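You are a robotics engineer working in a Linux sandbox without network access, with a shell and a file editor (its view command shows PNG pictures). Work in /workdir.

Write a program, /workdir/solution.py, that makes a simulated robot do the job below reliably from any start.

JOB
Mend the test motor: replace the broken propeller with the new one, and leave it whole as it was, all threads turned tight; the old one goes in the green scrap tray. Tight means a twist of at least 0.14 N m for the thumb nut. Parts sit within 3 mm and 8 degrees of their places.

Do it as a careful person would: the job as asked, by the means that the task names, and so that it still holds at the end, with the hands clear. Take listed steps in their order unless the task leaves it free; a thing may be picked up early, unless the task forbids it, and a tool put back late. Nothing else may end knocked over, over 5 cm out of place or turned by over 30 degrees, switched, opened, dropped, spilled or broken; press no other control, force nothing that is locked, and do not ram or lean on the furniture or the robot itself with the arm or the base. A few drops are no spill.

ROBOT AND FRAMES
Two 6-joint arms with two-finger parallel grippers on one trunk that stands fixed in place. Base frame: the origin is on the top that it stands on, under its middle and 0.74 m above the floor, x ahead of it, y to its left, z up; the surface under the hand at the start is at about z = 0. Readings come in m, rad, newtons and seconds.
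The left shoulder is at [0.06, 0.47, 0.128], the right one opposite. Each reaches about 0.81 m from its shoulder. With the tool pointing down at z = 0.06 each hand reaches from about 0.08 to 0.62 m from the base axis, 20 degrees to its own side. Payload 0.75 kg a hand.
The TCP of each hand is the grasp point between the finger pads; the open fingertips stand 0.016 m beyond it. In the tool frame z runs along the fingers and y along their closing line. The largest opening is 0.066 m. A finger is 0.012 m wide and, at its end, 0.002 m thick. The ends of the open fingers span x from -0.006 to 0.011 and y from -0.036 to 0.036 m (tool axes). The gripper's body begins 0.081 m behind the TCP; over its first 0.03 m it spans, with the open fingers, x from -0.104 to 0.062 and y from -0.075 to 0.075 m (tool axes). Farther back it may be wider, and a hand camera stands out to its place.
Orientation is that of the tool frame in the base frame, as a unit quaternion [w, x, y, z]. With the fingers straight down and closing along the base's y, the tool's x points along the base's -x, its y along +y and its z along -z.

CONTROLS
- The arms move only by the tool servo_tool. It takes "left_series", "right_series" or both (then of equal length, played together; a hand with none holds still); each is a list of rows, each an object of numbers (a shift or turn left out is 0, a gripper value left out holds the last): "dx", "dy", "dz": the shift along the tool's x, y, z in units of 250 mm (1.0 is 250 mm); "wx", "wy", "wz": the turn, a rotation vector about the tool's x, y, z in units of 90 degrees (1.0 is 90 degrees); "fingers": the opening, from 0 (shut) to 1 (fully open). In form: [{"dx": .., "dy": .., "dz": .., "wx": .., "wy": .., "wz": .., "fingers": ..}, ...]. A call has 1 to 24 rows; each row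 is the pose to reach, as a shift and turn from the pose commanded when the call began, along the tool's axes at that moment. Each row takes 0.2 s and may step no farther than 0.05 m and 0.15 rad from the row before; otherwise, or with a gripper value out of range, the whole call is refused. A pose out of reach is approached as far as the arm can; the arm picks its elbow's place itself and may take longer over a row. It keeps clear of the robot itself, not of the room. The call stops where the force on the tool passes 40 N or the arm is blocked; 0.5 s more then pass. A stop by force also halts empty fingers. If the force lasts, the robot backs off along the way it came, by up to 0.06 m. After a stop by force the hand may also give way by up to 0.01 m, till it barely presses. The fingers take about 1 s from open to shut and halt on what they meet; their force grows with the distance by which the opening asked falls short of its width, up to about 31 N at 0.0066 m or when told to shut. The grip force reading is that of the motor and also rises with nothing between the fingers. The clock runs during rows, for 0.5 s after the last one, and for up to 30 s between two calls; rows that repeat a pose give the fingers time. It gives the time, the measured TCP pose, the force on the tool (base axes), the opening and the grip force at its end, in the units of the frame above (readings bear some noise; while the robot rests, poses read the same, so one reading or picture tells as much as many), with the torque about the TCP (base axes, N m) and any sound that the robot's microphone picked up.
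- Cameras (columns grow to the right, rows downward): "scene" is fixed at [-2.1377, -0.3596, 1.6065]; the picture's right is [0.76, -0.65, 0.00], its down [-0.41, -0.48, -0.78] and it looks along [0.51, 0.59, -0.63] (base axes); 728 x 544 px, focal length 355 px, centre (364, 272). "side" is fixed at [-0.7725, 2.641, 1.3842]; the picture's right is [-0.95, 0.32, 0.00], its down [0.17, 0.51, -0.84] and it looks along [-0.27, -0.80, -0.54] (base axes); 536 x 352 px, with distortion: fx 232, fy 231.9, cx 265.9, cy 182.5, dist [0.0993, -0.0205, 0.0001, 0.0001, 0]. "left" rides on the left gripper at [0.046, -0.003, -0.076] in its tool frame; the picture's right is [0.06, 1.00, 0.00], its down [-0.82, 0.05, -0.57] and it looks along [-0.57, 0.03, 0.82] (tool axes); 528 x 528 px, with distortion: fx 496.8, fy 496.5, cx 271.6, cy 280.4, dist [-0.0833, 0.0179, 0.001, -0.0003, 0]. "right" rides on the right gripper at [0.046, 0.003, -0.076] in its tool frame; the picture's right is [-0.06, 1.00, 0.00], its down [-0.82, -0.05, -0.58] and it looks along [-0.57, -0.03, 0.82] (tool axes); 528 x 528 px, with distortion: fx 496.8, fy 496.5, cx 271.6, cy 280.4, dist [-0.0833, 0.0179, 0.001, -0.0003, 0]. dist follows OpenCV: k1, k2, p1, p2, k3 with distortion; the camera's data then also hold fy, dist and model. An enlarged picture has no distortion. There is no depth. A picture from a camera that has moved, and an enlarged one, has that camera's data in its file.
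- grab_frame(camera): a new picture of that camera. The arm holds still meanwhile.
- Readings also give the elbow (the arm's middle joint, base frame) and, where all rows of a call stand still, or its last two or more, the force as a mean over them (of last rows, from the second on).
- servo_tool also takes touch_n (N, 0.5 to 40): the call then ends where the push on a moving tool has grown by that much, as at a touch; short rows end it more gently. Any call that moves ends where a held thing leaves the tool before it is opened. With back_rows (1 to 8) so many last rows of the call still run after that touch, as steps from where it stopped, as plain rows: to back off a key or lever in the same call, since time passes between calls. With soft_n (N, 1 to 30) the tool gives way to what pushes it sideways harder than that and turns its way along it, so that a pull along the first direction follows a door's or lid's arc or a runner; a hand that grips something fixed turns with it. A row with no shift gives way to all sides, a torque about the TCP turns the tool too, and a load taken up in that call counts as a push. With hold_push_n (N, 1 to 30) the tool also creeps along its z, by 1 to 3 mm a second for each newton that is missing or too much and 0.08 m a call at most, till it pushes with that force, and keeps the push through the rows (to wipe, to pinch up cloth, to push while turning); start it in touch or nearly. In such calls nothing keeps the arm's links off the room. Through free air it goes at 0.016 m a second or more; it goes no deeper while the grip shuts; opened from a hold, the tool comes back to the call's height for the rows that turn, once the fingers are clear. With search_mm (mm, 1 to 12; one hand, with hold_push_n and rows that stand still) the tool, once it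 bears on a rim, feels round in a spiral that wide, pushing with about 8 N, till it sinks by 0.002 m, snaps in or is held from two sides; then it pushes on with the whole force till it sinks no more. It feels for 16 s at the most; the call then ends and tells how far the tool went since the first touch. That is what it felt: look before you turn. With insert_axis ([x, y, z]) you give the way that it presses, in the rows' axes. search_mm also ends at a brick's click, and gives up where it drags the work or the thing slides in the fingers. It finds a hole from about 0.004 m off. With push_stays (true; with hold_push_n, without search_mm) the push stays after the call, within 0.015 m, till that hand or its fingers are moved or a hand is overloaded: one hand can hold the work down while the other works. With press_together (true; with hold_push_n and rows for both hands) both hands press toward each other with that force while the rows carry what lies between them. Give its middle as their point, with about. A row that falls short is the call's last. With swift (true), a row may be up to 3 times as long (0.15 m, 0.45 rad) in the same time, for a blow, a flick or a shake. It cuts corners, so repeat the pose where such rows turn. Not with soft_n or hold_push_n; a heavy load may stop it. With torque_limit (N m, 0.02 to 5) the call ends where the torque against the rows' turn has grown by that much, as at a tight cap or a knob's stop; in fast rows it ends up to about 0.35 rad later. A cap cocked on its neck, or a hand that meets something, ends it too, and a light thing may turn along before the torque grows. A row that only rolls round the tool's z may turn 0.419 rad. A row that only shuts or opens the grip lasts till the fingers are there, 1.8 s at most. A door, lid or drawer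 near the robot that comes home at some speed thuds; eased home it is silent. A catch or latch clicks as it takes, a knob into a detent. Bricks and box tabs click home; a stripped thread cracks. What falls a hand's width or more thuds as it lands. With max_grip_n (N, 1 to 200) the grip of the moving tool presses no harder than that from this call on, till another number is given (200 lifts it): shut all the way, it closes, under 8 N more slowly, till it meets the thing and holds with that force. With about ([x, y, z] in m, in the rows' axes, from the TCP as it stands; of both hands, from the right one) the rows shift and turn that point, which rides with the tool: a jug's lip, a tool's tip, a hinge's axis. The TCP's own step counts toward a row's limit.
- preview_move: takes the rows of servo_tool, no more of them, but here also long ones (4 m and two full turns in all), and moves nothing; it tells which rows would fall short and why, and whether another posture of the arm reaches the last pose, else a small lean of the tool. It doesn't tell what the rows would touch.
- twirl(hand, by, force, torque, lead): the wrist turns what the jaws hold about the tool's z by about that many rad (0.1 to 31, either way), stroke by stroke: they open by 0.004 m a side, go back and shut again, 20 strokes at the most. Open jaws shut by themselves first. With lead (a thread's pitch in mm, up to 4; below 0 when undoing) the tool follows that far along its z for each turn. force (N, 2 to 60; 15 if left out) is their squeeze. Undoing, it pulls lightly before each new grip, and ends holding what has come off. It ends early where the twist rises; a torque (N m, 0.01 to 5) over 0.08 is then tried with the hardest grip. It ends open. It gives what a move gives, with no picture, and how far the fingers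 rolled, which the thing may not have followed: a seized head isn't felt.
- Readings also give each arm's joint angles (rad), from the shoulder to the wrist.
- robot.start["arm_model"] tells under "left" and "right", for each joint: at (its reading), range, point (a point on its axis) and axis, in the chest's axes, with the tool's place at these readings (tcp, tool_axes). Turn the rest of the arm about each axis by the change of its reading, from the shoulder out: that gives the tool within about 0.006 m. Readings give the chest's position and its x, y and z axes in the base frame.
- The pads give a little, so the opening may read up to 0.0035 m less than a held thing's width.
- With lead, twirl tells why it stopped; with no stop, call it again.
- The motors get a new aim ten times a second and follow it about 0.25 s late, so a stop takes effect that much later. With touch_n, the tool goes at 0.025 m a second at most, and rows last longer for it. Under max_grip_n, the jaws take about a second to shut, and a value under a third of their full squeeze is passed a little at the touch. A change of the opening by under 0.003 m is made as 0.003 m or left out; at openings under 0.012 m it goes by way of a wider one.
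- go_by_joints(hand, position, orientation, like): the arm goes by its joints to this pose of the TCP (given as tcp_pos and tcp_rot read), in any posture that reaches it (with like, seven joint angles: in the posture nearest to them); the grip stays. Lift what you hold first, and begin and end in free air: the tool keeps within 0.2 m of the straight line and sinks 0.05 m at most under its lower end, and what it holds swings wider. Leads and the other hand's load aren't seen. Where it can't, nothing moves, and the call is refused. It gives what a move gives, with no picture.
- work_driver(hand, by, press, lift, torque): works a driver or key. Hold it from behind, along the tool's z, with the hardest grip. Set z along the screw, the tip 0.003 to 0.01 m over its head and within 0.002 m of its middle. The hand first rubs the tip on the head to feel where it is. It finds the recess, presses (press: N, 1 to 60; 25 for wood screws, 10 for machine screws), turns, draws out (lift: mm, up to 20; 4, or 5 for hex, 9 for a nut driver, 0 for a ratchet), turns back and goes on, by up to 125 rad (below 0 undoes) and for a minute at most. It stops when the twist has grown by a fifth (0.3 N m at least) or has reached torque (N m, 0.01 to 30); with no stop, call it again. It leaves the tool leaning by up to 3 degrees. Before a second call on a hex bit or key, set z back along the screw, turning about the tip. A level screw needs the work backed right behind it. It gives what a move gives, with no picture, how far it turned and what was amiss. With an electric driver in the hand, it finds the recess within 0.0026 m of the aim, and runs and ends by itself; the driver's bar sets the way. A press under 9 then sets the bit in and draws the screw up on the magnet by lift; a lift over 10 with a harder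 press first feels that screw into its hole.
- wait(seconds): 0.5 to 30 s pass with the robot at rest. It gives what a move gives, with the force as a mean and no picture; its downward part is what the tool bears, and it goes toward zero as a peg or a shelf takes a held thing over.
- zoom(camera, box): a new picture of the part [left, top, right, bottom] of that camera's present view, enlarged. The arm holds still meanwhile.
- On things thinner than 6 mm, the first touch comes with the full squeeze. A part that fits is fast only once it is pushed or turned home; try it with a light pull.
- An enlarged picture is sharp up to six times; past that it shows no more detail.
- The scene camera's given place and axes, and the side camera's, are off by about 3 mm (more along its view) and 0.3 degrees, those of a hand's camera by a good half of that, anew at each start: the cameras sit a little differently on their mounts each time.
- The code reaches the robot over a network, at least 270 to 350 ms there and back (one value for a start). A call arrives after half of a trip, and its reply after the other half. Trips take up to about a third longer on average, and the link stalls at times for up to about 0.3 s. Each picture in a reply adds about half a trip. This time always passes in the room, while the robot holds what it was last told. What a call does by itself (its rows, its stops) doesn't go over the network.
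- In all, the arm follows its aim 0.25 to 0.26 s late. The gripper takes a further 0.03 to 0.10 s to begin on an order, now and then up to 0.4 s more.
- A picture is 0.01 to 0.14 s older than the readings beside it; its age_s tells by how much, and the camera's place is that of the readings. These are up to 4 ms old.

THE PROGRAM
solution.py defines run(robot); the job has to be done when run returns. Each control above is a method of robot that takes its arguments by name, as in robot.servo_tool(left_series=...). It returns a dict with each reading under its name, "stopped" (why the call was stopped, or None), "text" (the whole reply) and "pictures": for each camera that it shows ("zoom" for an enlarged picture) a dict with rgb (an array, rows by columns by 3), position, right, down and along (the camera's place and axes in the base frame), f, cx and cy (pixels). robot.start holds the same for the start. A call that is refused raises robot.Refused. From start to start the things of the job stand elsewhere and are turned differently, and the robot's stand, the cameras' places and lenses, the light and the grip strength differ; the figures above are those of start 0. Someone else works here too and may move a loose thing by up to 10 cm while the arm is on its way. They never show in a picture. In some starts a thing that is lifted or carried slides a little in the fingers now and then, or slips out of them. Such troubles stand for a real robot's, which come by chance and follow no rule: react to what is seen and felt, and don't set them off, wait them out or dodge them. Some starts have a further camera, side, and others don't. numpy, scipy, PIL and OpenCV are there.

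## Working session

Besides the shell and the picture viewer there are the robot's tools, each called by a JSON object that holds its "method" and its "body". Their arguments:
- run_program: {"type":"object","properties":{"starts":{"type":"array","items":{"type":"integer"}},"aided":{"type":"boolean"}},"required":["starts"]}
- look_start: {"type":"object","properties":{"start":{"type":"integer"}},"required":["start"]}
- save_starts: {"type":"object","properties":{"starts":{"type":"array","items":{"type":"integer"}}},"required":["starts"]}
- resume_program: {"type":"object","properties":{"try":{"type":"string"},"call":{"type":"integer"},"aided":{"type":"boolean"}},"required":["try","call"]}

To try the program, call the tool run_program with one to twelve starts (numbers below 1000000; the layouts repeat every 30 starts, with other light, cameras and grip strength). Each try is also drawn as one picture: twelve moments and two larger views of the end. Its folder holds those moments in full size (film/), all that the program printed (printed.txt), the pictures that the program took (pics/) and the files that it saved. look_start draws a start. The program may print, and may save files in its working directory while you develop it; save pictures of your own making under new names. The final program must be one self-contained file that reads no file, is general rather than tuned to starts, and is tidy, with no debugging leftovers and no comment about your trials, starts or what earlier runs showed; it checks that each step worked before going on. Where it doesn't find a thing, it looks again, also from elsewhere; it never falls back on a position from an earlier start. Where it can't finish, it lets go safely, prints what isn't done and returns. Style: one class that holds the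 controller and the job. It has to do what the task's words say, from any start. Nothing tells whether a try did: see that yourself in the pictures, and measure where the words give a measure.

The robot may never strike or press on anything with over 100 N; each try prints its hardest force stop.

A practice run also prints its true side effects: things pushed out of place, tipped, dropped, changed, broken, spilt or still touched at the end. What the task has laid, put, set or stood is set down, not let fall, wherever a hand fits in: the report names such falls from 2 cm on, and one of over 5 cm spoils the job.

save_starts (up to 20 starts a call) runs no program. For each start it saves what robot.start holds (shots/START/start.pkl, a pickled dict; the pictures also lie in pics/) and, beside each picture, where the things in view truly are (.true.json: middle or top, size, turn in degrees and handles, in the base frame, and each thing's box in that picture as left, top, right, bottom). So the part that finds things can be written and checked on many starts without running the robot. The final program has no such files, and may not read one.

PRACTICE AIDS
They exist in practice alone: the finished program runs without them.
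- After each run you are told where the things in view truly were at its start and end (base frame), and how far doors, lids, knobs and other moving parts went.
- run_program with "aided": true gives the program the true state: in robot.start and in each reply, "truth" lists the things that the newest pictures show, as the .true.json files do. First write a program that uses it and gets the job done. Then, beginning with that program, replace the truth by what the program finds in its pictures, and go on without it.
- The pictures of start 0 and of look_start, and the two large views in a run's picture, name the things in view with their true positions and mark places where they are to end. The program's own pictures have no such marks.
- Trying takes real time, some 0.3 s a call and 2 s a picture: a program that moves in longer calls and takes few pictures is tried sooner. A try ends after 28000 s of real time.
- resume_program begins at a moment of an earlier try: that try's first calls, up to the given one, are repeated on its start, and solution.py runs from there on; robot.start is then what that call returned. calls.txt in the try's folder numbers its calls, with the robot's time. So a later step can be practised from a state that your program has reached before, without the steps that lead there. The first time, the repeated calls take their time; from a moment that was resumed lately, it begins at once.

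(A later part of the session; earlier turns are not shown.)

```bash
cd /workdir; cat src/40_bench.py
```

```text
    # ----------------------------------------------------------- work on the bench

    def obstacles(self, free=0):
        """Points of the firm things (the stand, and the leaflet behind what is known to be free) and the loose ones."""
        base = np.mgrid[-1:1:16j, -1:1:16j].reshape(2, -1).T * BASE[:2]
        firm = [np.c_[base, np.full(len(base), BASE[3])], (LEAFLET + [max(free, BEHIND), 0, 0]) @ self.heading,
                ring(0.036, 0.07), ring(0.022, PLATE_HIGH), ring(0.016, SHAFT_TOP)]
        if self.on_shaft:
            firm += [np.linspace([x, -BLADE, 0.125], [x, BLADE, 0.125], 30) @ turn(UP * -self.astray)
                     for x in (-0.012, 0.012)]
        cells = BENCH[::3, ::3][self.taken[::3, ::3]]
        loose = np.c_[cells, np.full(len(cells), UNKNOWN)]
        for name in RINGS:
            if name in self.place and name not in self.held.values() and name not in self.on_shaft:
                loose[np.hypot(*(loose - self.place[name])[:, :2].T) < 0.027, 2] = HEIGHT[name]
        return np.vstack(firm) @ self.heading.T + self.stand, loose

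    @staticmethod
    def opening(name):
        return min(2 * RADIUS[name] + 0.021, FULL_GAP)

    def room(self, points, pose, name):
        """By how much the hand at this pose, open for that part, clears these points."""
        x, y, z = ((points - pose[0]) @ pose[1]).T
        back = np.clip(TIP + 0.002 - z, 0, 0.055)
        fingers = np.max([np.abs(x - 0.0025) - 0.009 - 0.12 * back,
                          np.abs(y) - self.opening(name) / 2 - 0.002 - 0.92 * back, z - TIP], 0)
        body = np.max([x - 0.067, -0.107 - x, np.abs(y) - 0.08, z + 0.07], 0)
        return np.minimum(fingers, body).min(initial=1)

    def cramp(self, hand, seat, firm, loose):
        """How cramped a seat is for setting the held part down and taking it up again; infinite if it will not do."""
        name = self.held[hand]
        size = [BLADE if name in PROPELLERS else RADIUS[name], RADIUS[name]]
        grasps = [chain(seat, invert(grip)) for grip in (self.grip[hand], GRIP)]
        rooms = np.array([(np.abs((np.vstack([firm, loose]) - seat[0]) @ seat[1][:, :2]) - size).max(1).min()]
                         + [self.room(points, grasp, name) for points in (firm, loose) for grasp in grasps])
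        return max(0.018 - rooms.min(), 0) if (rooms > [0.003] * 3 + [-0.006] * 2).all() else np.inf

    def above(self, hand, seat):
        """The hand's pose high over a seat, or None if it cannot work there."""
        if not self.reaches(hand, (seat[0] + [-0.008, 0, 0.02], seat[1] @ DOWN)):
            return None
        return self.highest(hand, seat[0] + [0.008, 0, CARRY], seat[1] @ DOWN)

    def free_place(self, hand):
        """A free seat for the held part before the stand, within reach of each hand that has to get there.

        The lane between the stand and the tray, which both hands reach, is kept for passing things on.
        """
        name = self.held[hand]
        hands = {hand, "left" if name == "old" else "right"}
        wish = self.stand + ([-0.17, 0.105, 0] if "left" in hands else [-0.145, -0.02, 0])
        spots = np.mgrid[0.12:0.45:0.008, -0.52:0.4:0.008, 0:1].reshape(3, -1).T
        costs = np.linalg.norm(spots - wish, axis=1) + 2 * np.maximum(spots[:, 1] - wish[1] - 0.02, 0)
        things, best, least = self.obstacles(), None, np.inf
        for k in np.argsort(costs):
            for yaw in (0,) if name in PROPELLERS else (0, np.pi / 2, -np.pi / 2):
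                seat, cost = (spots[k], turn(UP * yaw)), costs[k] + 0.06 * abs(yaw)
                cost += 12 * self.cramp(hand, seat, *things) if cost < least else 0
                if (cost < least and all(self.above(each, seat) for each in hands)
                        and self.reaches(hand, chain(seat, invert(self.grip[hand])))):
                    best, least = seat, cost
        if not best:
            raise RuntimeError(f"there is no room for the {TITLE[name]}")
        return best

    def view_of(self, hand, place, height=0.2):
        """Go to where the hand's camera looks down on a place and take a picture; None if it is out of reach."""
        if hand == "left":
            self.anchor_left()
        poses = [self.highest(hand, np.r_[place[0] - back, place[1], height], turn([0, lean, 0]) @ DOWN)
                 for back, lean in ((0.07, 0), (0.03, 0.2), (-0.01, 0.4), (-0.04, 0.55), (0.11, 0), (0.15, 0))]
        if not any(poses):
            return None
        self.travel(hand, max(filter(None, poses), key=lambda pose: min(pose[0][2], height - 0.03)))
        view = self.look(hand)
        self.map_bench(view)
        return view

    def sight(self, hand, name, place):
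        """The pose of a loose part, if a look at this place shows it."""
        view = self.view_of(hand, place)
        pose = view and self.find_part(view, name, self.place[name])
        if view and not pose and name in PROPELLERS and not self.on_shaft:
            pose = self.find_blades(view, name)
            view = pose and self.view_of(hand, pose[0])
            if view:
                pose = self.find_part(view, name, pose[0] * [1, 1, 0]) or self.find_blades(view, name)
        return pose

    def seek(self, first, name):
        """Look for a loose part where it was last, then farther and farther off, with one hand and the other."""
        farthest = self.stand[0] + 0.07
        offsets = sorted(np.mgrid[-0.33:0.12:0.11, -0.28:0.3:0.14, 0:1].reshape(3, -1).T, key=np.linalg.norm)
        places = np.minimum(self.place[name], [farthest, 1, 1]) + offsets
        for some in (places[:9], places[9:]):
            for hand in (first, OTHER[first]):
                for place in some[(some[:, 0] > 0.04) & (some[:, 0] <= farthest) & (some[:, 1] > self.wall + 0.1)]:
                    try:
                        pose = self.sight(hand, name, place)
                    except RuntimeError:        # the robot itself is in the way of this view
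                        self.regain()
                        continue
                    if pose:
                        self.place[name] = self.seat_of(name, pose)[0]
                        return pose
        raise RuntimeError(f"the {TITLE[name]} is nowhere to be seen")

    @staticmethod
    def seat_of(name, pose):
        """The upright frame on what bears a part, at the place where it is gripped, whichever way it lies."""
        axis = pose[1][:, 2]
        if not on_its_side(pose):
            return pose if axis[2] > 0 else turned_over(name, pose)
        heading = pose[1][:, 0] if name in PROPELLERS else axis
        return pose[0] + LYING[name][1] * axis - LYING[name][2] * UP, turn(UP * np.arctan2(heading[1], heading[0]))

    def grasps(self, name, pose, style):
        """The hand's poses round a part in one style.

        A style is a lean about the closing line, a roll, a place along a blade, and whether the part is pushed over.
        """
        lean, roll, along, shove = style
        place, axes = raised(self.seat_of(name, pose), (LYING[name][2] - 0.008) * on_its_side(pose))
        yaws = [90, -90] if shove and name in RINGS else [0, 180]
        if name not in PROPELLERS and not on_its_side(pose):
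            yaws = [0, 30, -30, 60, -60, 90, -90, 135, 180, 225]
        frames = [axes @ turn(UP * yaw) for yaw in np.radians(yaws)]
        return [chain((place + along * frame[:, 0], frame @ turn([roll, lean, 0])),
                      invert((GRIP[0] - [0.01 * lean, 0, 0], DOWN))) for frame in frames]

    def styles(self, name, pose):
        """The styles in which a part may be taken, the best first; a hub that the fingers keep missing is left out."""
        rolls = (0, -0.35, 0.35) if name == "cone" and on_its_side(pose) else (0,)
        grips = [(lean, roll, 0, False) for lean in LEANS for roll in rolls]
        shoves = [(lean, 0, 0, True) for lean in LEANS if on_its_side(pose) and name != "cone"]
        if name not in PROPELLERS:
            return grips + shoves
        blades = [(lean, 0, along, False) for lean in LEANS for along in (0.045, -0.045, 0.07, -0.07, 0.09, -0.09)]
        return blades if self.misses % 3 == 2 else (shoves or grips) + blades

    def grasp_for(self, hand, name, pose):
        """The hand's pose for taking a part, and its style: as upright as the firm things allow, with the most room."""
        seat = self.seat_of(name, pose)[0]
        firm, loose = self.obstacles(seat[0] - self.stand[0] + RADIUS[name])
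        if (np.abs((seat - self.stand) @ self.heading)[:2] < BASE[:2]).all():
            firm = firm[np.abs(firm[:, 2] - BASE[3]) > 1e-4]
        others = loose[np.hypot(*(loose - seat)[:, :2].T) > 2.4 * RADIUS[name]]
        for style in self.styles(name, pose):
            grasps = self.grasps(name, pose, style)
            if len(grasps) > 2:                 # after a miss, the fingers come from another side
                grasps = grasps[self.misses * 5 % 7:] + grasps[:self.misses * 5 % 7]
                grasps.sort(key=lambda grasp: -min(self.room(np.vstack([firm, others]), grasp, name), 0.008))
            for grasp in grasps:
                way = [grasp, drawn_back(grasp, 0.1 * any(style[:2]))] + [chain(grasp, SHOVE)] * style[3]
                things = np.vstack([firm, others]) if style[3] and name in PROPELLERS else firm
                if all(self.room(things, each, name) > 0 and self.reaches(hand, each) for each in way):
                    return grasp, style
        return None

    def holds(self, hand, name):
        """Whether the fingers are as far apart as that part is wide; a blade may be thin."""
        width = 2 * RADIUS[name]
        return (0.001 if name in PROPELLERS else width - 0.005) < self.gap(hand) < width + 0.003

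    def take(self, hand, name, grasp, pose):
        """Shut the fingers, which stand at the grasp, on a part at this pose; they set it square between them."""
        self.set_gap(hand, 0, max_grip_n=200)
        if not self.holds(hand, name):
            self.misses += 1
            raise RuntimeError(f"the fingers missed the {TITLE[name]}")
        place, axes = chain(invert(grasp), pose)
        self.held[hand], self.grip[hand] = name, (place, turn([0, np.arctan2(axes[0, 2], axes[2, 2]), 0]))
        self.misses = 0

    def let_go(self, hand, gap):
        self.set_gap(hand, gap)
        self.held[hand] = None

    def pick(self, hand, name):
        """Find a loose part and take it up, with the other hand where this one cannot get at it."""
        for hand in (hand, OTHER[hand]):
            pose = self.seek(hand, name)
            grasp, style = self.grasp_for(hand, name, pose) or (None, None)
            if grasp:
                break
        else:
            self.misses += 1
            raise RuntimeError(f"no hand can get at the {TITLE[name]}")
        print('   PICK', hand, name, style, np.degrees(np.arccos(pose[1][2, 2])).round())  # DEV
        slanted, hover = any(style[:2]), max(HEIGHT[name] + 0.008, 0.036)
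        self.travel(hand, drawn_back(grasp, 0.1 if slanted else hover), gap=self.opening(name))
        try:
            if slanted:
                self.move(hand, drawn_back(grasp, hover), speed=0.06)
            if style[3]:
                self.go_astride(hand, name, grasp)
                self.push_over(hand)
            elif style[2]:
                self.go_astride(hand, name, grasp)
                self.take(hand, name, grasp, self.seat_of(name, pose))
            else:
                self.reach_down(hand, name, pose, grasp, style)
            self.move(hand, drawn_back(self.pose(hand), 0.03), speed=0.04)
        finally:
            if slanted:
                self.move(hand, drawn_back(grasp, 0.1), speed=0.06)
        place, axes = self.seat_of(name, pose)
        reach = [BLADE + 0.015 if name in PROPELLERS else 2.4 * RADIUS[name], 2.4 * RADIUS[name]]
        if place[2] < 0.012:
            self.taken &= ~(np.abs((BENCH - place[:2]) @ axes[:2, :2]) < reach).all(2)

    def reach_down(self, hand, name, pose, grasp, style):
        """From just above a part, go down round it, looking twice, and take it."""
        def aim_at(seen):
            if not seen:
                self.misses += 1
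                raise RuntimeError(f"the {TITLE[name]} is not where it was")
            self.place[name] = self.seat_of(name, seen)[0]
            aim = min(self.grasps(name, seen, style), key=lambda other: np.abs(other[1] - grasp[1]).sum())
            if np.hypot(*(aim[0] - grasp[0])[:2]) > 0.025 or np.abs(aim[1] - grasp[1]).max() > 0.35:
                raise RuntimeError(f"the {TITLE[name]} has been moved")
            return aim

        view = self.look(hand)
        pose = self.find_part(view, name, self.place[name]) or self.fit_part(view, name, pose, (0.01, 0.005, 0.03))
        grasp = aim_at(pose)
        way = [drawn_back(grasp, by) for by in (max(HEIGHT[name] - 0.002, 0.026), 0.004)]
        self.follow(hand, self.line(hand, way, 0.04), touch_n=12)
        pose = self.fit_part(self.look(hand), name, pose, (0.003, 0.002, 0.02))
        grasp = aim_at(pose)
        self.settle(hand, grasp, sideways=0.002, lean=0.022, tries=3)
        self.take(hand, name, grasp, pose)

    def go_astride(self, hand, name, grasp):
        """Set the open fingertips down on the bench, to both sides of a blade or of a part that stands on edge."""
        view, tips = self.look(hand), chain(grasp, GRIP)[0]
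        x, y = np.moveaxis((BENCH - tips[:2]) @ upright(yaw_of(hand, grasp[1]))[:2, :2], 2, 0)
        part = self.colour(self.plan(view, 0.01, view["cover"])[0], name) & (np.abs(x) < 0.015) & (np.abs(y) < 0.028)
        print('   blade', part.sum(), part.any() and np.median(y[part]))  # DEV
        if part.sum() < 15:
            self.misses += 1
            raise RuntimeError(f"the {TITLE[name]} is not where it was")
        aim = grasp[0] + grasp[1][:, 1] * np.median(y[part]), grasp[1]
        self.follow(hand, self.line(hand, [drawn_back(aim, by) for by in (0.03, -0.016)], 0.025), touch_n=7)

    def push_over(self, hand):
        """Tip the part between the open fingers flat, with a fingertip near its top."""
        here = self.pose(hand)
        self.misses += 1
        self.move(hand, drawn_back(here, -SHOVE[0][2]), chain(here, SHOVE), speed=0.025)

    @staticmethod
    def beside_meet(hand):
        return MEET - [0, 0.19 * SIDE[hand], 0], DOWN

    def hand_over(self, giver):
        """Pass a part that lay the wrong way up to the other hand, which takes it from its top."""
        taker, name = OTHER[giver], self.held[giver]
        way = np.array([0.0, SIDE[taker], 0])
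        meet = MEET, np.array([[-1, 0, 0], np.cross(way, [-1, 0, 0]), way]).T
        grip, spins = (BLADE_GRIP, (0, np.pi)) if name in PROPELLERS else (GRIP, (np.pi / 2, -np.pi / 2))
        part = chain(meet, grip)
        offer = max((chain((part[0], part[1] @ turn(UP * spin)), invert(self.grip[giver])) for spin in spins),
                    key=lambda pose: chain(pose, self.mount[giver])[0] @ [-0.1, 0, 1])
        ease = max(-offer[1][2, 2], 0) * (0.05 * way - 0.02 * UP)      # a hand that points down reaches less far
        meet, part, offer = ((place + ease, axes) for place, axes in (meet, part, offer))
        self.anchor_left()
        self.travel(giver, self.beside_meet(giver))
        self.fly(taker, self.beside_meet(taker), FULL_GAP)
        self.move(giver, offer)
        try:
            self.move(taker, drawn_back(meet, 0.08))
            for by in (0.045, 0.02, 0):
                part = self.find_offered(taker, name, part)
                aim = chain(part, invert(grip))
                self.move(taker, drawn_back(aim, by), speed=0.05)
            self.take(taker, name, aim, part)
            self.let_go(giver, FULL_GAP)
        finally:
            if not self.held[taker]:
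                self.set_gap(taker, FULL_GAP)
            for hand in sorted(SIDE, key=lambda each: bool(self.held[each])):
                place, axes = self.pose(hand)
                self.move(hand, (place - [0, 0.06 * SIDE[hand], 0], axes), speed=0.08)
            for hand in (giver, taker):
                self.move(hand, self.beside_meet(hand))

    def find_offered(self, hand, name, guess):
        """The pose of a part in the other hand. The picture is read as if the part stood on the bench."""
        view, spot = self.look(hand), np.array([0.3, 0, 0])
        shift = chain((spot, np.eye(3)), invert(guess))
        view["pose"] = chain(shift, view["pose"])
        for seat in sorted(self.guesses(view, name, 0), key=lambda g: np.linalg.norm(g[0] - spot))[:2]:
            pose = self.fit_part(view, name, seat, (0.01, 0.015, 0.05), share=0.55)
            if pose and np.linalg.norm(pose[0] - spot) < 0.05:
                print('   offered', (pose[0] - spot) * 1000, np.degrees(turn_of(pose[1])))  # DEV
                return chain(invert(shift), pose)
        raise RuntimeError(f"the {hand} hand does not see the {TITLE[name]} in the other one")

    def fetch(self, wanted, name):
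        """Get a loose part into that hand, the right way up and squarely gripped."""
        for _ in range(8):
            hand = next((hand for hand, held in self.held.items() if held == name), None)
            if not hand:
                self.pick(wanted, name)
                continue
            place, axes = self.grip[hand]
            if axes[2, 2] > (0.6 if name in RINGS else -0.5):
                self.hand_over(hand)
            elif (hand != wanted or axes[2, 2] > -0.985 or np.linalg.norm(place - GRIP[0]) > 0.008
                  or self.gap(hand) < 2 * RADIUS[name] - 0.005):
                self.park(hand)
            else:
                return
        raise RuntimeError(f"the {hand} hand gets no good grip on the {TITLE[name]}")

    def set_down(self, hand, pose, gap):
        """Lower the held part to this pose till it touches, let go and rise."""
        goal = chain(pose, invert(self.grip[hand]))
        self.move(hand, raised(goal, 0.06))
        self.move(hand, raised(goal, 0.014), speed=0.08)
        self.shift(hand, np.arange(1, 9)[:, None] * -0.0035 * UP, touch_n=6)
        foot = chain(self.pose(hand), self.grip[hand])[0]
        if foot[2] > pose[0][2] + 0.007:
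            self.shift(hand, np.arange(1, 7)[:, None] * -0.0035 * UP, touch_n=8)
            foot = chain(self.pose(hand), self.grip[hand])[0]
        if foot[2] > pose[0][2] + 0.016:
            raise RuntimeError(f"something is under the {TITLE[self.held[hand]]}")
        self.place[self.held[hand]] = np.r_[foot[:2], pose[0][2]]
        self.let_go(hand, gap)
        self.move(hand, raised(self.pose(hand), 0.06), speed=0.08)

    def park(self, hand):
        """Stand the held part on a free place, which is looked at first."""
        name, (place, axes) = self.held[hand], self.grip[hand]
        if axes[2, 2] > -0.75:      # too far for the hand to lean: a ring is left to tip flat, the rest lies as it lay
            points = np.vstack(self.hulls(name)) @ axes.T + place
            axes = turn([0, -0.58 * np.sign(axes[0, 2]) * (name in RINGS and axes[2, 2] < 0.6), 0]) @ DOWN
            middle, up = points.mean(0), axes[:, 2]
            self.grip[hand] = middle - up * ((middle - points) @ up).max(), axes
        seat = self.free_place(hand)
        for _ in range(5):
            cramp = self.cramp(hand, seat, *self.obstacles())
            self.travel(hand, self.above(hand, seat))
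            view = self.look(hand)
            self.fit_grip(view)
            self.map_bench(view)
            self.grip[hand] = self.grip[hand][0], axes
            if self.cramp(hand, seat, *self.obstacles()) < cramp + 0.004:
                break
            seat = self.free_place(hand)
        else:
            raise RuntimeError(f"there is no room for the {TITLE[name]}")
        self.taken |= np.linalg.norm(BENCH - seat[0][:2], axis=2) < RADIUS[name]
        self.set_down(hand, seat, self.opening(name))

    def locate_tray(self):
        """Look at the tray with the left hand, from where it is thought to be."""
        for offset in ((0, 0.1), (0, 0.1), (-0.05, 0), (0, -0.1), (0.08, 0.1), (0, 0.2)):
            view = self.view_of("left", self.place["tray"] + np.r_[offset, 0] - [0.1, 0, 0], 0.26)
            pose, sure = self.find_tray(view) if view else (None, False)
            if pose:
                self.place["tray"] = pose[0]
            if sure:
                return pose, view
        raise RuntimeError("the scrap tray is nowhere to be seen")

    def lay_in_tray(self):
        pose, view = self.locate_tray()
        self.fit_grip(view)
        self.grip["left"] = self.grip["left"][0], DOWN
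        self.travel("left", raised(chain(pose, invert(self.grip["left"])), 0.12))
        rgb, seen = self.plan(self.look("left"), TRAY[2] / 2)
        inside = (np.abs((BENCH - pose[0][:2]) @ pose[1][:2, :2]) < TRAY[:2] / 2 - 0.012).all(2)
        print('   green', self.colour(rgb, "tray")[seen & inside].mean(), (seen & inside).sum())  # DEV
        if self.colour(rgb, "tray")[seen & inside].mean() < 0.75:
            raise RuntimeError("the scrap tray is not where it was")
        self.set_down("left", raised(pose, 0.004), 2 * RADIUS["old"] + 0.007)

    def is_in_tray(self):
        """Look whether the broken propeller lies in the tray."""
        (middle, axes), _ = self.locate_tray()
        hub, along = self.seek("left", "old")
        ends = (hub - middle + np.outer([-BLADE, BLADE], along[:, 0])) @ axes
        print('   in tray', ends * 1000)  # DEV
        return (np.abs(ends[:, :2]) < TRAY[:2] / 2 + 0.008).all()
```

```bash
cd /workdir; cat src/50_shaft.py src/60_job.py
```

```text
    # ------------------------------------------------------------ work on the shaft

    def watch(self):
        """A picture from the right hand, with the hand's pose corrected by the stand and the held part measured."""
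        view = self.look("right")
        view["grip"] = bool(self.held["right"]) and self.fit_grip(view)
        view["tracked"] = self.track(view)
        return view

    def on_axis(self, name, z):
        """A part's pose on the shaft, with its foot at that height. Turned so, the fingers miss the blades."""
        return self.stand + UP * z, turn(UP * -np.pi / 2 * (name in PROPELLERS)) @ self.heading

    def foot(self):
        return chain(self.pose("right"), self.grip["right"])[0][2]

    def face_stand(self, gap=None):
        """Come before the stand and make sure of the hand's pose there."""
        for offset in ([-0.05, 0, 0.2], [-0.08, 0, 0.2], [-0.07, -0.04, 0.2]):
            self.travel("right", (self.stand + offset, DOWN), gap)
            view = self.watch()
            if view["tracked"]:
                return view
            self.locate_stand(self.stand)
        raise RuntimeError("the test stand is not clearly seen")

    def locate_stand(self, near):
        """Look for the stand from several sides of a place. A held part hides what is straight ahead."""
        for aside in (-0.05, -0.11, 0.03, -0.2, 0.1):
            view = self.view_of("right", near + [-0.08, aside, 0], 0.24)
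            if view and self.find_stand(view):
                return
        raise RuntimeError("the test stand is nowhere to be seen")

    def seen_on_shaft(self, view, name):
        """The pose of the topmost part on the shaft as fitted to the picture, or None if it is not there."""
        cover = view["cover"].copy()
        if name != "cone":
            shaft = np.vstack([ring(SHAFT_R, SEAT[name] + HEIGHT[name]), ring(SHAFT_R, SHAFT_TOP)])
            self.paint(cover, view, view["pose"], shaft + self.stand, 9, 2)
        for lift in (0, 0.004, 0.008, 0.013, 0.019, 0.025):
            guess = chain(self.on_axis(name, SEAT[name] + lift), (np.zeros(3), turn(UP * self.astray)))
            pose = self.fit_part(view, name, guess, (0.0003, 0.003, 0.002), cover, 0.7)
            if pose and np.hypot(*(pose[0] - self.stand)[:2]) < 0.002:
                return pose
        return self.askew_cone(view) if name == "cone" else None

    def askew_cone(self, view):
        """The pose of the cone where it hangs askew over the shaft's tip, or None."""
        guesses = [(self.stand + UP * (CONE_SEAT + 0.002), turn(UP * heading) @ turn([0, tilt, 0]))
                   for tilt in (0.25, 0.6) for heading in np.radians(np.arange(0, 360, 30))]
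        fits = [self.rate_part(view, "cone", guess, (0.005, 0.005, 0.15)) for guess in guesses]
        pose, good, seen = max(fits, key=lambda fit: 2 * fit[1] - fit[2])
        print('   askew', good, seen, (pose[0] - self.stand) * 1000, pose[1][:, 2])  # DEV
        on_tip = np.linalg.norm(pose[0] - guesses[0][0]) < 0.025 and pose[1][2, 2] > 0.5
        return pose if on_tip and good >= 26 and good > 0.7 * seen else None

    def gauge_blades(self, view):
        """Measure how far the propeller on the shaft is turned; without one in sight, that is nil."""
        cover, (place, axes) = view["cover"].copy(), self.on_axis("new", PLATE_HIGH)
        self.paint(cover, view, view["pose"], np.vstack([ring(0.014, z) for z in (0.125, 0.15)]) + self.stand, 9, 2)
        fits = [self.rate_part(view, "new", (place, axes @ turn(UP * angle)), (0.0003, 0.0005, 0.002), cover)
                for angle in np.radians(np.arange(0, 180, 6))]
        pose, good, seen = max(fits, key=lambda fit: 2 * fit[1] - fit[2])
        angle = (turn_of(pose[1] @ axes.T)[2] + 0.7) % np.pi - 0.7
        print('   gauge', good, seen, np.degrees(angle).round(1), sorted(2 * f[1] - f[2] for f in fits)[-6:])  # DEV
        self.astray = angle if good >= 14 and good > 0.6 * seen else 0.0

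    def inspect(self, name):
        """Look whether that part is the topmost on the shaft, and how it sits there."""
        view = self.face_stand(FULL_GAP)
        if name != "cone":
            self.gauge_blades(view)
        pose = self.seen_on_shaft(view, name)
        square = bool(pose and pose[1][2, 2] > 0.996)
        self.on_shaft = [part for part in self.on_shaft if part != name] + [name] * square
        print('   ON SHAFT', name, pose and ((pose[0] - self.stand) * 1000, np.degrees(turn_of(pose[1]))))  # DEV
        if not square:
            return pose
        foot = pose[0][2] if pose[0][2] > SEAT[name] + 0.0025 else SEAT[name]
        return self.stand + UP * foot, turn(UP * turn_of(pose[1])[2]) if name in PROPELLERS else self.heading

    def close_in(self, name, pose):
        """From before the stand, bring the open fingers round a part on the shaft; they close across its tilt."""
        axis = pose[1][:, 2]
        if name not in self.on_shaft:
            pose = pose[0] + 0.015 * (axis - UP), turn(UP * np.angle((axis[0] + 1j * axis[1]) ** 2) / 2)
        goal = raised(chain(pose, invert(NUT_GRIP if name == "nut" else GRIP)), 0.0015 * (name in PROPELLERS))
        self.move("right", (np.r_[goal[0][:2], CLEAR + 0.006], goal[1]), raised(goal, 0.018),
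                  speed=0.08, gap=self.opening(name))
        if not self.watch()["tracked"]:
            raise RuntimeError("the test stand is not where it was")
        self.move("right", raised(goal, 0.002), speed=0.04)
        self.watch()
        self.settle("right", goal)
        return goal

    def draw_off(self, name):
        """Pull the held part straight up, clear of the shaft."""
        self.on_shaft = [part for part in self.on_shaft if part != name]
        for _ in range(4):
            clear = raised(self.pose("right"), SHAFT_TOP + 0.013 - self.foot())
            self.follow("right", self.line("right", [clear], 0.03))
            if self.foot() > SHAFT_TOP + 0.004 and self.holds("right", name):
                return
        raise RuntimeError(f"the {TITLE[name]} did not come off")

    def stroke(self, to, gap, step=0.41, **options):
        """Set the fingers and roll the wrist to that angle; shut fingers follow the thread."""
        by = to - self.read_joints("right")[5]
        lead = self.read_pose("right")[1].T @ UP * -PITCH * by / (2 * np.pi) * (gap == 0)
        rows = [dict(self.row((lead * share, np.eye(3))), wz=float(by * share / (np.pi / 2)), fingers=gap / FULL_GAP)
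                for share in np.linspace(0, 1, int(abs(by) / step) + 2)]
        stopped = self.call("servo_tool", right_series=rows, **options)["stopped"]
        if gap == 0 and not self.holds("right", "nut"):
            raise RuntimeError("the fingers are not on the thumb nut")
        return stopped

    def new_grip(self, angle, foot):
        """Let go of the nut, roll back to that angle, and keep the open fingers centred on it."""
        self.stroke(angle, 0.04)
        self.held["right"] = None
        view = self.watch()
        if not view["tracked"]:
            raise RuntimeError("the test stand is not where it was")
        goal = self.stand + UP * (foot + NUT_GRIP[0][2]), upright(yaw_of("right", self.pose("right")[1]))
        self.settle("right", goal, sideways=0.0018, upward=0.0028)
        return view

    def is_free(self):
        """Whether the nut in the fingers follows a light pull; if not, the pull is taken back."""
        before = self.pose("right")[0][2]
        self.shift("right", [UP * 0.004, UP * 0.008])
        if self.pose("right")[0][2] > before + 0.003:
            return True
        self.shift("right", [UP * -0.004, UP * -0.008])
        return False

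    def unscrew(self, foot):
        """Turn the nut off its thread, stroke by stroke; it ends in the fingers."""
        for _ in range(14):
            self.new_grip(SWEEP, min(foot, SEAT["nut"] + THREAD))
            self.stroke(-SWEEP, 0, max_grip_n=200)
            foot += PITCH * SWEEP / np.pi
            if foot > SEAT["nut"] + THREAD and self.is_free():
                self.held["right"], self.grip["right"] = "nut", NUT_GRIP
                return
        raise RuntimeError("the thumb nut does not come off its thread")

    def screw_on(self, foot):
        """Run the nut down its thread, stroke by stroke, and turn it tight."""
        for _ in range(12):
            self.new_grip(-SWEEP, max(foot, SEAT["nut"] + 0.0025))     # the fingertips stay off the washer
            self.truth('nut', 'new')  # DEV
            foot -= PITCH * SWEEP / np.pi
            if self.stroke(SWEEP, 0, step=0.26, max_grip_n=200, torque_limit=0.08) and self.tighten():
                return
        raise RuntimeError("the thumb nut does not get tight")

    def tighten(self):
        """Turn the nut on slowly; whether it stops the wrist with the full twist twice in a row."""
        for _ in range(2):
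            self.new_grip(0.5, SEAT["nut"] + 0.001)
            self.truth('nut', 'washer', 'new', 'plate')  # DEV
            if not self.stroke(1.2, 0, step=0.05, max_grip_n=200, torque_limit=TWIST):
                return False
        return True

    def swing_blades(self):
        """Swing the loose propeller into its place, with a blade between the half-shut fingers."""
        place, axes = self.on_axis("new", PLATE_HIGH)
        ways = [chain((place, axes @ turn(UP * (angle + np.pi))), (np.array([-0.06, 0, 0.014]), DOWN))
                for angle in np.linspace(self.astray - np.pi * (self.astray > 0.8), 0, 8)]
        self.move("right", (np.r_[ways[0][0][:2], CLEAR], ways[0][1]), ways[0], speed=0.08, gap=0.05)
        self.set_gap("right", 0.026)
        self.move("right", *ways[1:], speed=0.04)
        self.astray = 0.0
        self.watch()
        self.settle("right", ways[-1], sideways=0.0015, upward=0.004, tries=4)
        self.set_gap("right", 0.05)
        self.rise("right")

    def realign(self, nut):
        """Loosen the nut, which is at this pose, and bring the propeller under it back into its place."""
        if nut[0][2] < SEAT["nut"] + 0.001:
            self.close_in("nut", nut)
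            self.new_grip(SWEEP, SEAT["nut"])
            self.stroke(-SWEEP, 0, max_grip_n=200)
            self.stroke(0, 0.04)
            self.rise("right")
        for _ in range(4):
            if self.inspect("nut") and abs(self.astray) < 0.06:
                return
            self.swing_blades()
        raise RuntimeError("the new propeller does not swing into its place")

    def hold_above(self, name, aim):
        """The hand's pose with the part above the shaft's tip; it makes up for most of the part's lean."""
        place, axes = self.grip["right"]
        lean = np.cross(axes[:, 2], DOWN[:, 2])
        return chain((aim + UP * 0.014, self.on_axis(name, 0)[1]), invert((place, turn(0.4 * lean) @ axes)))

    def over_shaft(self, name, aim):
        """Hold the part just above the shaft's tip, coming from above as on the way down."""
        goal = self.hold_above(name, self.stand + aim)
        self.move("right", (goal[0] + [-0.015, 0, 0.018], goal[1]), raised(goal, 0.008), goal, speed=0.08)
        view = self.watch()
        if not (view["tracked"] and view["grip"]):
            raise RuntimeError(f"the {TITLE[name]} is not clearly seen over the shaft")
        self.settle("right", self.hold_above(name, self.stand + aim), sideways=0.001, upward=0.008, tries=6)

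    def wiggle(self, centre, radius, push, count):
        """Push down lightly while the wrist leads the held part round in a spiral."""
        here, angles = self.forward("right", self.joints("right"))[0], np.arange(count) * np.pi / 4
        spiral = np.c_[np.cos(angles), np.sin(angles)] * np.linspace(0.001, radius, count)[:, None]
        poses = [self.forward("right", self.bend("right", np.r_[centre[:2] + step, 0]))[0]
                 for step in np.vstack([spiral, np.zeros((2, 2))])]
        return self.call("servo_tool", right_series=[self.row(chain(invert(here), pose)) for pose in poses],
                         hold_push_n=push, insert_axis=(-here[1][2]).tolist())["stopped"]

    def slide_down(self, name, aim, depth):
        """Get the held part over the shaft's tip and down till its foot is at that height."""
        entry, stalls = SHAFT_TOP - CONE_BORE * (name == "cone"), 0
        onto = raised(self.pose("right"), entry - 0.002 - self.foot())
        stopped = self.follow("right", self.line("right", [onto], 0.015))
        while not stopped and self.foot() > depth + 0.002 and stalls < (1 if self.foot() < depth + 0.005 else 4):
            foot = chain(self.pose("right"), self.grip["right"])[0]
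            if foot[2] > entry - 0.002:
                stopped = self.wiggle(self.stand + aim - foot, 0.004 + 0.0007 * stalls, 1, 22)
            else:
                stopped = self.wiggle(np.zeros(2), 0.002 + 0.0007 * stalls, 2 + 2 * stalls, 14)
            stalls = 0 if self.foot() < foot[2] - 0.001 else stalls + 1
        if stopped:
            raise RuntimeError(f"the {TITLE[name]} was stopped on its way down the shaft")
        return self.foot() < depth + 0.006

    def thread_on(self, name):
        """Get the held part onto the shaft and lower it as far as it slides; each try aims a little elsewhere."""
        self.face_stand()
        for x, y in AIMS:
            aim = self.on_axis(name, 0)[1] @ [x, y, SHAFT_TOP]
            self.over_shaft(name, aim)
            if self.slide_down(name, aim, SEAT[name] + THREAD * (name == "nut")):
                self.on_shaft.append(name)
                return
            self.draw_off(name)
        raise RuntimeError(f"the {TITLE[name]} does not go onto the shaft")

    def push_home(self):
        """Press on the cone's shoulders with the half-shut fingers till it snaps into its catch."""
        above = chain(self.on_axis("cone", SEAT["cone"] + 0.043), invert(GRIP))
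        for force in (24, 28, 32):
            self.move("right", above, speed=0.06)
            self.watch()
            self.settle("right", above, sideways=0.0015, upward=0.005, tries=4)
            self.set_gap("right", 0.027)
            self.shift("right", np.arange(1, 25)[:, None] * -0.0025 * UP, touch_n=force)
            self.set_gap("right", FULL_GAP)
            self.look("right"); self.truth('cone')  # DEV
            if self.snapped:
                return
        raise RuntimeError("the spinner cone does not snap home")

    # --------------------------------------------------------------------- the job

    def survey(self):
        """Find the test stand, calibrate the right hand on it, and map the bench before it."""
        self.locate_stand(AHEAD)
        self.wall = self.stand[1] - WALL
        self.place["new"] = self.stand + [-0.06, -0.2, PEG_LEVEL]
        self.place["tray"] = self.stand + [-0.04, 0.23, 0]
        for aside in (0.03, -0.16):
            self.view_of("right", np.array([0.24, self.stand[1] + aside, 0]), 0.22)
        self.seek("right", "new")

    def anchor_left(self):
        """Calibrate the left hand on the stand, once."""
        for offset in ([-0.15, 0.12, 0.2], [-0.12, 0.15, 0.2], [-0.09, 0.17, 0.2], [-0.17, 0.09, 0.18]):
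            pose = self.highest("left", self.stand + offset, upright(np.arctan2(-offset[1], -offset[0])))
            if pose and not self.left_anchored:
                self.travel("left", pose, FULL_GAP)
                self.left_anchored = self.find_stand(self.look("left"))
        if not self.left_anchored:
            raise RuntimeError("the left hand does not see the test stand")

    def take_off(self, name, pose):
        """Take the topmost part off the shaft, where it was seen at this pose."""
        grasp = self.close_in(name, pose)
        if name == "nut":
            self.unscrew(pose[0][2])
        else:
            self.take("right", name, grasp, pose)
        self.draw_off(name)

    def strip(self, name, again):
        """Take a part off the shaft and stand it on the bench."""
        pose = name not in self.held.values() and self.inspect(name)
        if pose:
            self.take_off(name, pose)
        elif name not in self.place and name not in self.held.values():
            raise RuntimeError(f"the {TITLE[name]} is not seen on the shaft")
        self.fetch("right", name)
        self.park("right")

    def scrap(self, name, again):
        """Carry the broken propeller to the tray with the left hand."""
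        if again and name not in self.held.values() and self.is_in_tray():
            return
        self.fetch("left", name)
        self.lay_in_tray()
        if not self.is_in_tray():
            raise RuntimeError("the broken propeller is not inside the scrap tray")

    def build(self, name, again):
        """Put a part on the shaft and make it fast."""
        if again and self.held["right"] == name and name not in self.on_shaft:
            self.park("right")
        pose = self.inspect(name) if again and name not in self.held.values() else None
        if pose and name == "nut":
            if abs(self.astray) > 0.06:
                self.realign(pose)
            self.close_in(name, pose)
        elif name != "cone" or name not in self.on_shaft or not pose or pose[0][2] > SEAT[name] + 0.004:
            if pose:
                self.take_off(name, pose)
            self.fetch("right", name)
            self.thread_on(name)
        if name == "nut":
            self.screw_on(pose[0][2] if pose else SEAT[name] + THREAD)
        self.let_go("right", self.opening(name))
        if name == "cone":
            self.push_home()
        self.rise("right")
        pose = self.inspect(name)
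        self.truth('new', 'washer', 'nut', 'cone', 'test stand')  # DEV
        if name not in self.on_shaft or pose[0][2] > SEAT[name] + 0.001:
            raise RuntimeError(f"the {TITLE[name]} does not sit in its place")
        if name in ("new", "nut") and abs(self.astray) > 0.09:
            raise RuntimeError("the new propeller is turned out of its place")

    def regain(self):
        """After a mishap: see what the hands still hold, open the empty ones and take both up."""
        for hand in ("right", "left"):
            name = self.held[hand]
            if name and not self.holds(hand, name):
                self.place[name], self.held[hand] = self.pose(hand)[0] * [1, 1, 0], None
            if not self.held[hand] and self.gap(hand) < 0.045:
                self.set_gap(hand, self.gap(hand) + 0.016)
            if self.pose(hand)[1][2, 2] > -0.6:     # it still lies level, as for passing a part on
                self.move(hand, self.beside_meet(hand))
            self.rise(hand)

    def attempt(self, step, name):
        """Do a step of the job, starting it anew after a mishap."""
        for count in range(8):
            try:
                if count:
                    self.regain()
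                return step(name, count > 0)
            except self.mishaps as error:
                trouble = error
                print(f"Trouble: {error}.")
        raise RuntimeError(trouble)

    def unload(self, hand):
        """Stand the held part on a free place; failing that, lower it at the hand's waiting place till it touches."""
        try:
            self.park(hand)
        except self.mishaps:
            self.travel(hand, (HOME[hand], DOWN))
            self.follow(hand, self.line(hand, [(HOME[hand] * [1, 1, 0.04], DOWN)], 0.06), touch_n=12)
            self.let_go(hand, FULL_GAP)
            self.rise(hand)

    def withdraw(self):
        """Set down what is still held, and take the hands clear."""
        self.regain()
        for hand in self.held:
            if self.held[hand]:
                self.unload(hand)
        for hand in self.held:
            self.retire(hand)

    def work(self):
        steps = [(f"taking off the {TITLE[name]}", self.strip, name) for name in ("cone", "nut", "washer", "old")]
        steps.append(("scrapping the broken propeller", self.scrap, "old"))
        steps += [(f"fitting the {TITLE[name]}", self.build, name) for name in ("new", "washer", "nut", "cone")]
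        try:
            self.attempt(lambda *_: self.survey(), None)
            while steps:
                self.attempt(*steps[0][1:])
                steps.pop(0)
            print("The motor is mended.")
        except RuntimeError:
            print("Not done: " + ", ".join(step[0] for step in steps) + ".")
        try:
            self.withdraw()
        except self.mishaps as error:
            print(f"The hands are not clear: {error}.")
```

```bash
cd /workdir; cat src/90_dev.py drop.py res.py; cat x40.py; cat off.py
```

```text
import pickle, time, os
np.set_printoptions(precision=2, suppress=True, linewidth=200)
class Dev(MotorRepair):
    log = []; rec = []; quiet = False
    sabotage = None
    def call(self, name, **a):
        h = 'left' if 'left_series' in a else 'right'
        rows = a.get(h + '_series', [])
        if self.sabotage and self.held[h] and len(rows) > 7 and len(a) == 1 and 'fingers' not in rows[0] and self.sabotage(self.held[h], h):
            k = np.random.RandomState(int(self.now['clock'] * 1000)).randint(1, len(rows) - 2)
            rows = rows[:k] + [dict(r, fingers=1.0) for r in rows[k:k + 2]]
            r = super().call(name, **{h + '_series': rows}); self.ncall += 1
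            print('DROP', self.held[h], (self.pose(h)[0] - self.stand) * 1000, 'heard' in r['text'])
            self.play[h] = np.zeros(6); self.set_gap(h, 0)
            return dict(r, stopped='injected slip')
        r = super().call(name, **a)
        self.ncall = getattr(self, 'ncall', 0) + 1
        h = a.get('hand') or ('left' if 'left_series' in a else 'right')
        self.rec.append(dict(n=self.ncall, hand=h, args=a, q=self.joints(h), pose=self.pose(h), F=r[h + '_contact_force'], T=r[h + '_torque'], play=self.play[h].copy(), stopped=r['stopped']))
        if self.quiet: return r
        p, R = self.pose(h); tail = ' | '.join(r['text'].split('chest axes')[-1].strip().split('\n')[1:])
        n = len(a.get(h + '_series', [])); o = {k: v for k, v in a.items() if 'series' not in k and k not in ('hand', 'insert_axis')}
        s = self.stand if self.stand is not None else np.zeros(3)
        print(f"#{self.ncall} [{r['clock']:.0f}] {name[:5]} {h[0]}{n} {o or ''} p={np.round((p - s) * 1000, 1)} r={np.round(np.degrees(turn_of(R @ DOWN.T)), 1)} F={r[h + '_contact_force']} q={np.round(self.joints(h)[:5]*1000).astype(int)} Tz={r[h + '_torque'][2]} gap={r[h + '_finger_gap'] * 1000:.1f} gf={r[h + '_grasp_force']} j7={r[h + '_joint angles'][6]} {tail}")
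        return r
    def follow(self, hand, path, gap=None, **o):
        q0, p0 = self.joints(hand), self.play[hand].copy()
        r = super().follow(hand, path, gap, **o)
        self.rec[-1].update(q0=q0, play0=p0, goal=path[-1], play1=self.play[hand].copy(), held=self.held[hand])
        return r
    def look(self, hand):
        self.ncall = getattr(self, 'ncall', 0) + 1
        real = self.robot; log = self.log; me = self
        class Spy:
            def grab_frame(s, camera):
                r = real.grab_frame(camera=camera)
                raw = dict(r['pictures'][camera]); raw['png'] = cv2.imencode('.png', raw.pop('rgb'), [cv2.IMWRITE_PNG_COMPRESSION, 1])[1]
                log.append(dict(pic=raw, hand=hand, tag=str(me.ncall), state=pickle.dumps(me.state()), truth=r.get('truth')))
                print(f'#{me.ncall} look {len(log) - 1}')
                return r
        self.robot = Spy()
        try: return super().look(hand)
        finally: self.robot = real
    def fit_grip(self, view):
        ok = super().fit_grip(view); h = view['hand']; g = self.grip[h]
        print('   grip', ok, self.held[h], g[0] * 1000, 'lean', np.degrees(g[1][:2, 2]), 'yaw', np.degrees(np.arctan2(g[1][1, 0], -g[1][0, 0])).round(1))
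        self.truth(TITLE[self.held[h]])
        return ok
    def zoom(self, hand, box):
        r = self.robot.zoom(camera=hand, box=box); self.ncall += 1
        self.log.append(dict(pic=dict(r['pictures']['zoom']), hand=hand, tag=str(self.ncall), state=pickle.dumps(self.state()), truth=r.get('truth')))
    def state(self):
        d = {k: v for k, v in self.__dict__.items() if k not in ('robot', 'now', 'sabotage', 'mishaps')}
        d['taken'] = np.packbits(self.taken)
        d['now'] = {k: v for k, v in self.now.items() if k not in ('pictures', 'text', 'truth')}
        return d
    def mark(self, name):
        pickle.dump(self.state(), open(f'state_{name}.pkl', 'wb')); print('MARK', name, 'call', self.ncall)
    def truth(self, *names):
        for t in (self.log[-1]['truth'] or []):
            if any(n in t['name'] for n in names): print('   TRUTH', t['name'], t.get('centre'), 'yaw', t.get('yaw'), 'tilt', t.get('tilt'), t.get('foot_top_z'))
    @classmethod
    def load(cls, robot, path, index=None):
        d = pickle.load(open(path, 'rb'))
        s = cls.__new__(cls); s.__dict__.update(d if index is None else pickle.loads(d[index]['state'])); s.robot = robot; s.misses = getattr(s, 'misses', 0); s.astray = getattr(s, 'astray', 0.0); s.mishaps = (RuntimeError, ValueError, cv2.error, robot.Refused)
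        s.taken = np.unpackbits(s.taken)[:BENCH[..., 0].size].reshape(BENCH.shape[:2]) > 0
        s.now.update({k: v for k, v in robot.start.items() if k != 'pictures'}); return s
    def save(self):
        pickle.dump(self.log, open('log.pkl', 'wb'))
def run(robot):
    import traceback, contextlib
    with open('trace.txt', 'w') as f, contextlib.redirect_stdout(f):
        try:
            experiment(robot)
        except Exception:
            print('!' + ' < '.join(f'{x.name}:{x.lineno}' for x in traceback.extract_tb(__import__('sys').exc_info()[2])[:1:-1]), traceback.format_exc().strip().split('\n')[-1])
    print(''.join(l for l in open('trace.txt') if l[0] not in '# M')[-900:])
    pickle.dump(Dev.log, open('log.pkl', 'wb')); pickle.dump(Dev.rec, open('rec.pkl', 'wb'))
def experiment(robot):
    j = Dev(robot); rs = np.random.RandomState(int(abs(robot.start['right_tcp_pos'][1]) * 1e4) + 7)
    plan = {(n, phase): rs.randint(1, 3) for n in ('cone', 'nut', 'washer', 'old', 'new') for phase in (0, 1) if rs.rand() < 0.4}
    plan['new', 1] = 1; plan['old', 1] = rs.randint(1, 4)
    def sab(n, h):
        key = (n, int(h == 'left' if n == 'old' else 'old' not in j.on_shaft))
        if plan.get(key):
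            plan[key] -= 1
            return plan[key] == 0
    j.sabotage = sab
    j.work()
def experiment(robot):
    j = Dev.load(robot, '/workdir/runs/053_start28/log.pkl', 71); j.quiet = True; j.ncall = 0
    def yaw():
        j.look('right'); return [x['yaw'] for x in j.log[-1]['truth'] if 'thumb' in x['name'] or 'stand' in x['name']]
    def roll(by, fingers=0.0):
        r = j.call('servo_tool', right_series=[dict(wz=by / (np.pi / 2), fingers=fingers)] * 2)
        return f"{j.read_joints('right')[5]:.3f}/{r['right_torque'][2]:.2f}" + ('!' + r['text'].split('heard')[1][:20] if 'heard' in r['text'] else '')
    print('free', [roll(b, 0.6) for b in (0.03, 0.03, 0.03, -0.03, -0.03, -0.03)])
    j.set_gap('right', 0, max_grip_n=200); print('gap', j.gap('right'), yaw())
    for k in range(4): print('T', *[roll(0.025) for _ in range(4)], yaw())
    for k in range(5): print('U', *[roll(-0.025) for _ in range(4)], yaw())
from off import *
import io,contextlib
run='055_start34'
for i in range(19,40):
    j,v,e=load(run,i); t=truth(e,'thumb')
    with contextlib.redirect_stdout(io.StringIO()) as f: p=j.find_part(v,'nut',j.place['nut'])
    print(i,e['hand'][0],((v['pose'][0]-j.stand)*1000).round(),bool(t),f.getvalue().replace('\n','|')[:90],p and ((p[0]-j.stand)*1000).round())
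    if p:
        g=j.grasp_for(e['hand'],'nut',p); print('    ',g and ((g[0][0]-j.stand)*1000,np.degrees(turn_of(g[0][1]@DOWN.T)),g[1]))
        g=j.grasp_for(e['hand'],'nut',(j.seat_of('nut',p)[0]+[0,.015,0],np.eye(3))); print('    flat',g and ((g[0][0]-j.stand)*1000,np.degrees(turn_of(g[0][1]@DOWN.T)),g[1]))
"""offline helpers: rebuild a controller from a logged picture"""
import pickle,glob,importlib.util,numpy as np,cv2
src=''.join(open(f).read() for f in sorted(glob.glob('/workdir/src/[0-7]*.py')))
exec(compile(src,'sol','exec'),globals())
np.set_printoptions(precision=2,suppress=True,linewidth=200)
_C={}
def log(run):
    if run not in _C: _C[run]=pickle.load(open(glob.glob(f'/workdir/runs/{run}*')[0]+'/log.pkl','rb'))
    for e in _C[run]:
        if 'png' in e['pic']: e['pic']['rgb']=cv2.imdecode(e['pic'].pop('png'),1)
    return _C[run]
def load(run,i,**over):
    e=log(run)[i]; j=MotorRepair.__new__(MotorRepair); j.grip={}; j.astray=0.0; j.heading=np.eye(3); j.wall=-np.inf; j.taken=np.zeros(BENCH.shape[:2],bool)
    j.__dict__.update(pickle.loads(e['state'])); j.__dict__.update(over)
    if j.taken.dtype!=bool:
        bits=np.unpackbits(j.taken); n=len(bits)//BENCH.shape[1]; j.taken=np.zeros(BENCH.shape[:2],bool); j.taken[-n:]=bits[:n*BENCH.shape[1]].reshape(n,-1)>0
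    return j,j.prepare(dict(e['pic']),e['hand']),e
def truth(e,name):
    for t in e['truth'] or []:
        if name in t['name']: return t
def draw(v,sc=2,box=None,text=''):
    found,seen,w,miss,cover,px=v['fit']; im=np.clip(255*(v['smooth'][:,:,::-1]/230).clip(0,1)**.7,0,255).astype(np.uint8)
    im=cv2.resize(im,None,fx=sc,fy=sc,interpolation=cv2.INTER_CUBIC)
    for p,s,ww,m in zip(px,seen,w,miss):
        if s: cv2.circle(im,tuple(np.round((p+.5)*sc-.5).astype(int)),1,(0,255,0) if ww>0 and abs(m)<1.5 else (255,0,255),-1)
    if box:
        c=np.clip((px.mean(0)*sc).astype(int),box,528*sc-box).astype(int); im=im[c[1]-box:c[1]+box,c[0]-box:c[0]+box].copy()
    cv2.putText(im,text,(4,16),0,0.5,(0,255,255),1); return im
def tile(ims,cols,out='/workdir/v/a.png'):
    h=max(i.shape[0] for i in ims); w=max(i.shape[1] for i in ims); rows=(len(ims)+cols-1)//cols
    M=np.zeros((rows*h,cols*w,3),np.uint8)
    for k,i in enumerate(ims):
        r,c=divmod(k,cols); M[r*h:r*h+i.shape[0],c*w:c*w+i.shape[1]]=i
    cv2.imwrite(out,M)
```

```bash
cd /workdir; for r in 055_start41 055_start44 055_start34; do echo == $r; wc -l runs/$r/calls.txt; grep -n "DROP\|Trouble\|PICK" runs/$r/trace.txt | head -14; done; grep -n "look 9[6-9]$\|look 10[0-1]$" runs/055_start41/trace.txt; sed -n 325,345p runs/055_start41/calls.txt | cut -c1-100
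```

```text
== 055_start41
736 runs/055_start41/calls.txt
28:DROP cone [-18.7    0.72 221.37] False
30:Trouble: the right hand was stopped on its way (injected slip).
66:   PICK right cone (0, 0, 0) 0.0
134:Trouble: the right hand was stopped on its way (stopped in row 1 (right hand): the held thing left the tool; the commanded pose is now the measured one).
154:Trouble: the fingers are not on the thumb nut.
204:DROP washer [-184.62 -108.49  222.92] True
206:Trouble: the right hand was stopped on its way (injected slip).
222:   PICK right washer (0, 0, 0) 0.0
277:   PICK left old (0, 0, 0) 5.0
296:Trouble: the scrap tray is not where it was.
298:DROP old [-39.97 246.05 165.81] False
300:Trouble: the left hand was stopped on its way (injected slip).
319:   PICK right new (0, 0, 0) 0.0
330:DROP new [ -25.46 -117.02  170.08] False
== 055_start44
355 runs/055_start44/calls.txt
172:   PICK left old (0, 0, 0) 0.0
209:   PICK right new (0, 0, 0) 0.0
220:DROP new [ -75.   -132.09  221.85] True
222:Trouble: the right hand was stopped on its way (injected slip).
240:   PICK right new (0.3, 0, 0) 180.0
299:   PICK right new (0, 0, 0) 0.0
344:   PICK right washer (0, 0, 0) 0.0
354:DROP washer [-218.75 -125.54  219.33] True
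356:Trouble: the right hand was stopped on its way (injected slip).
372:   PICK right washer (0, 0, 0) 0.0
419:   PICK right nut (0, 0, 0) 0.0
524:   PICK right cone (0, 0, 0) 0.0
534:DROP cone [-132.69  -18.17  222.69] True
536:Trouble: the right hand was stopped on its way (injected slip).
== 055_start34
455 runs/055_start34/calls.txt
102:DROP nut [-11.06  -0.4  209.58] False
104:Trouble: the right hand was stopped on its way (injected slip).
181:Trouble: the thumb nut is nowhere to be seen.
253:Trouble: the thumb nut is nowhere to be seen.
324:Trouble: the thumb nut is nowhere to be seen.
396:Trouble: the thumb nut is nowhere to be seen.
468:Trouble: the thumb nut is nowhere to be seen.
539:Trouble: the thumb nut is nowhere to be seen.
610:Trouble: the thumb nut is nowhere to be seen.
510:#325 look 96
513:#327 look 97
517:#329 look 98
523:#334 look 99
538:#342 look 100
541:#344 look 101
325 716.2 s grab_frame
326 718.6 s servo_tool
327 718.9 s grab_frame
328 722.6 s servo_tool
329 722.9 s grab_frame
330 726.8 s servo_tool
331 728.5 s servo_tool
332 730.2 s servo_tool
333 734.8 s servo_tool
334 735.1 s grab_frame
335 737.9 s servo_tool
336 739.6 s servo_tool
337 741.8 s servo_tool
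338 743.4 s servo_tool
339 745.1 s servo_tool
340 746.1 s servo_tool
341 749.2 s servo_tool
342 749.5 s grab_frame
343 752.1 s servo_tool
344 752.5 s grab_frame
345 759.1 s servo_tool
```

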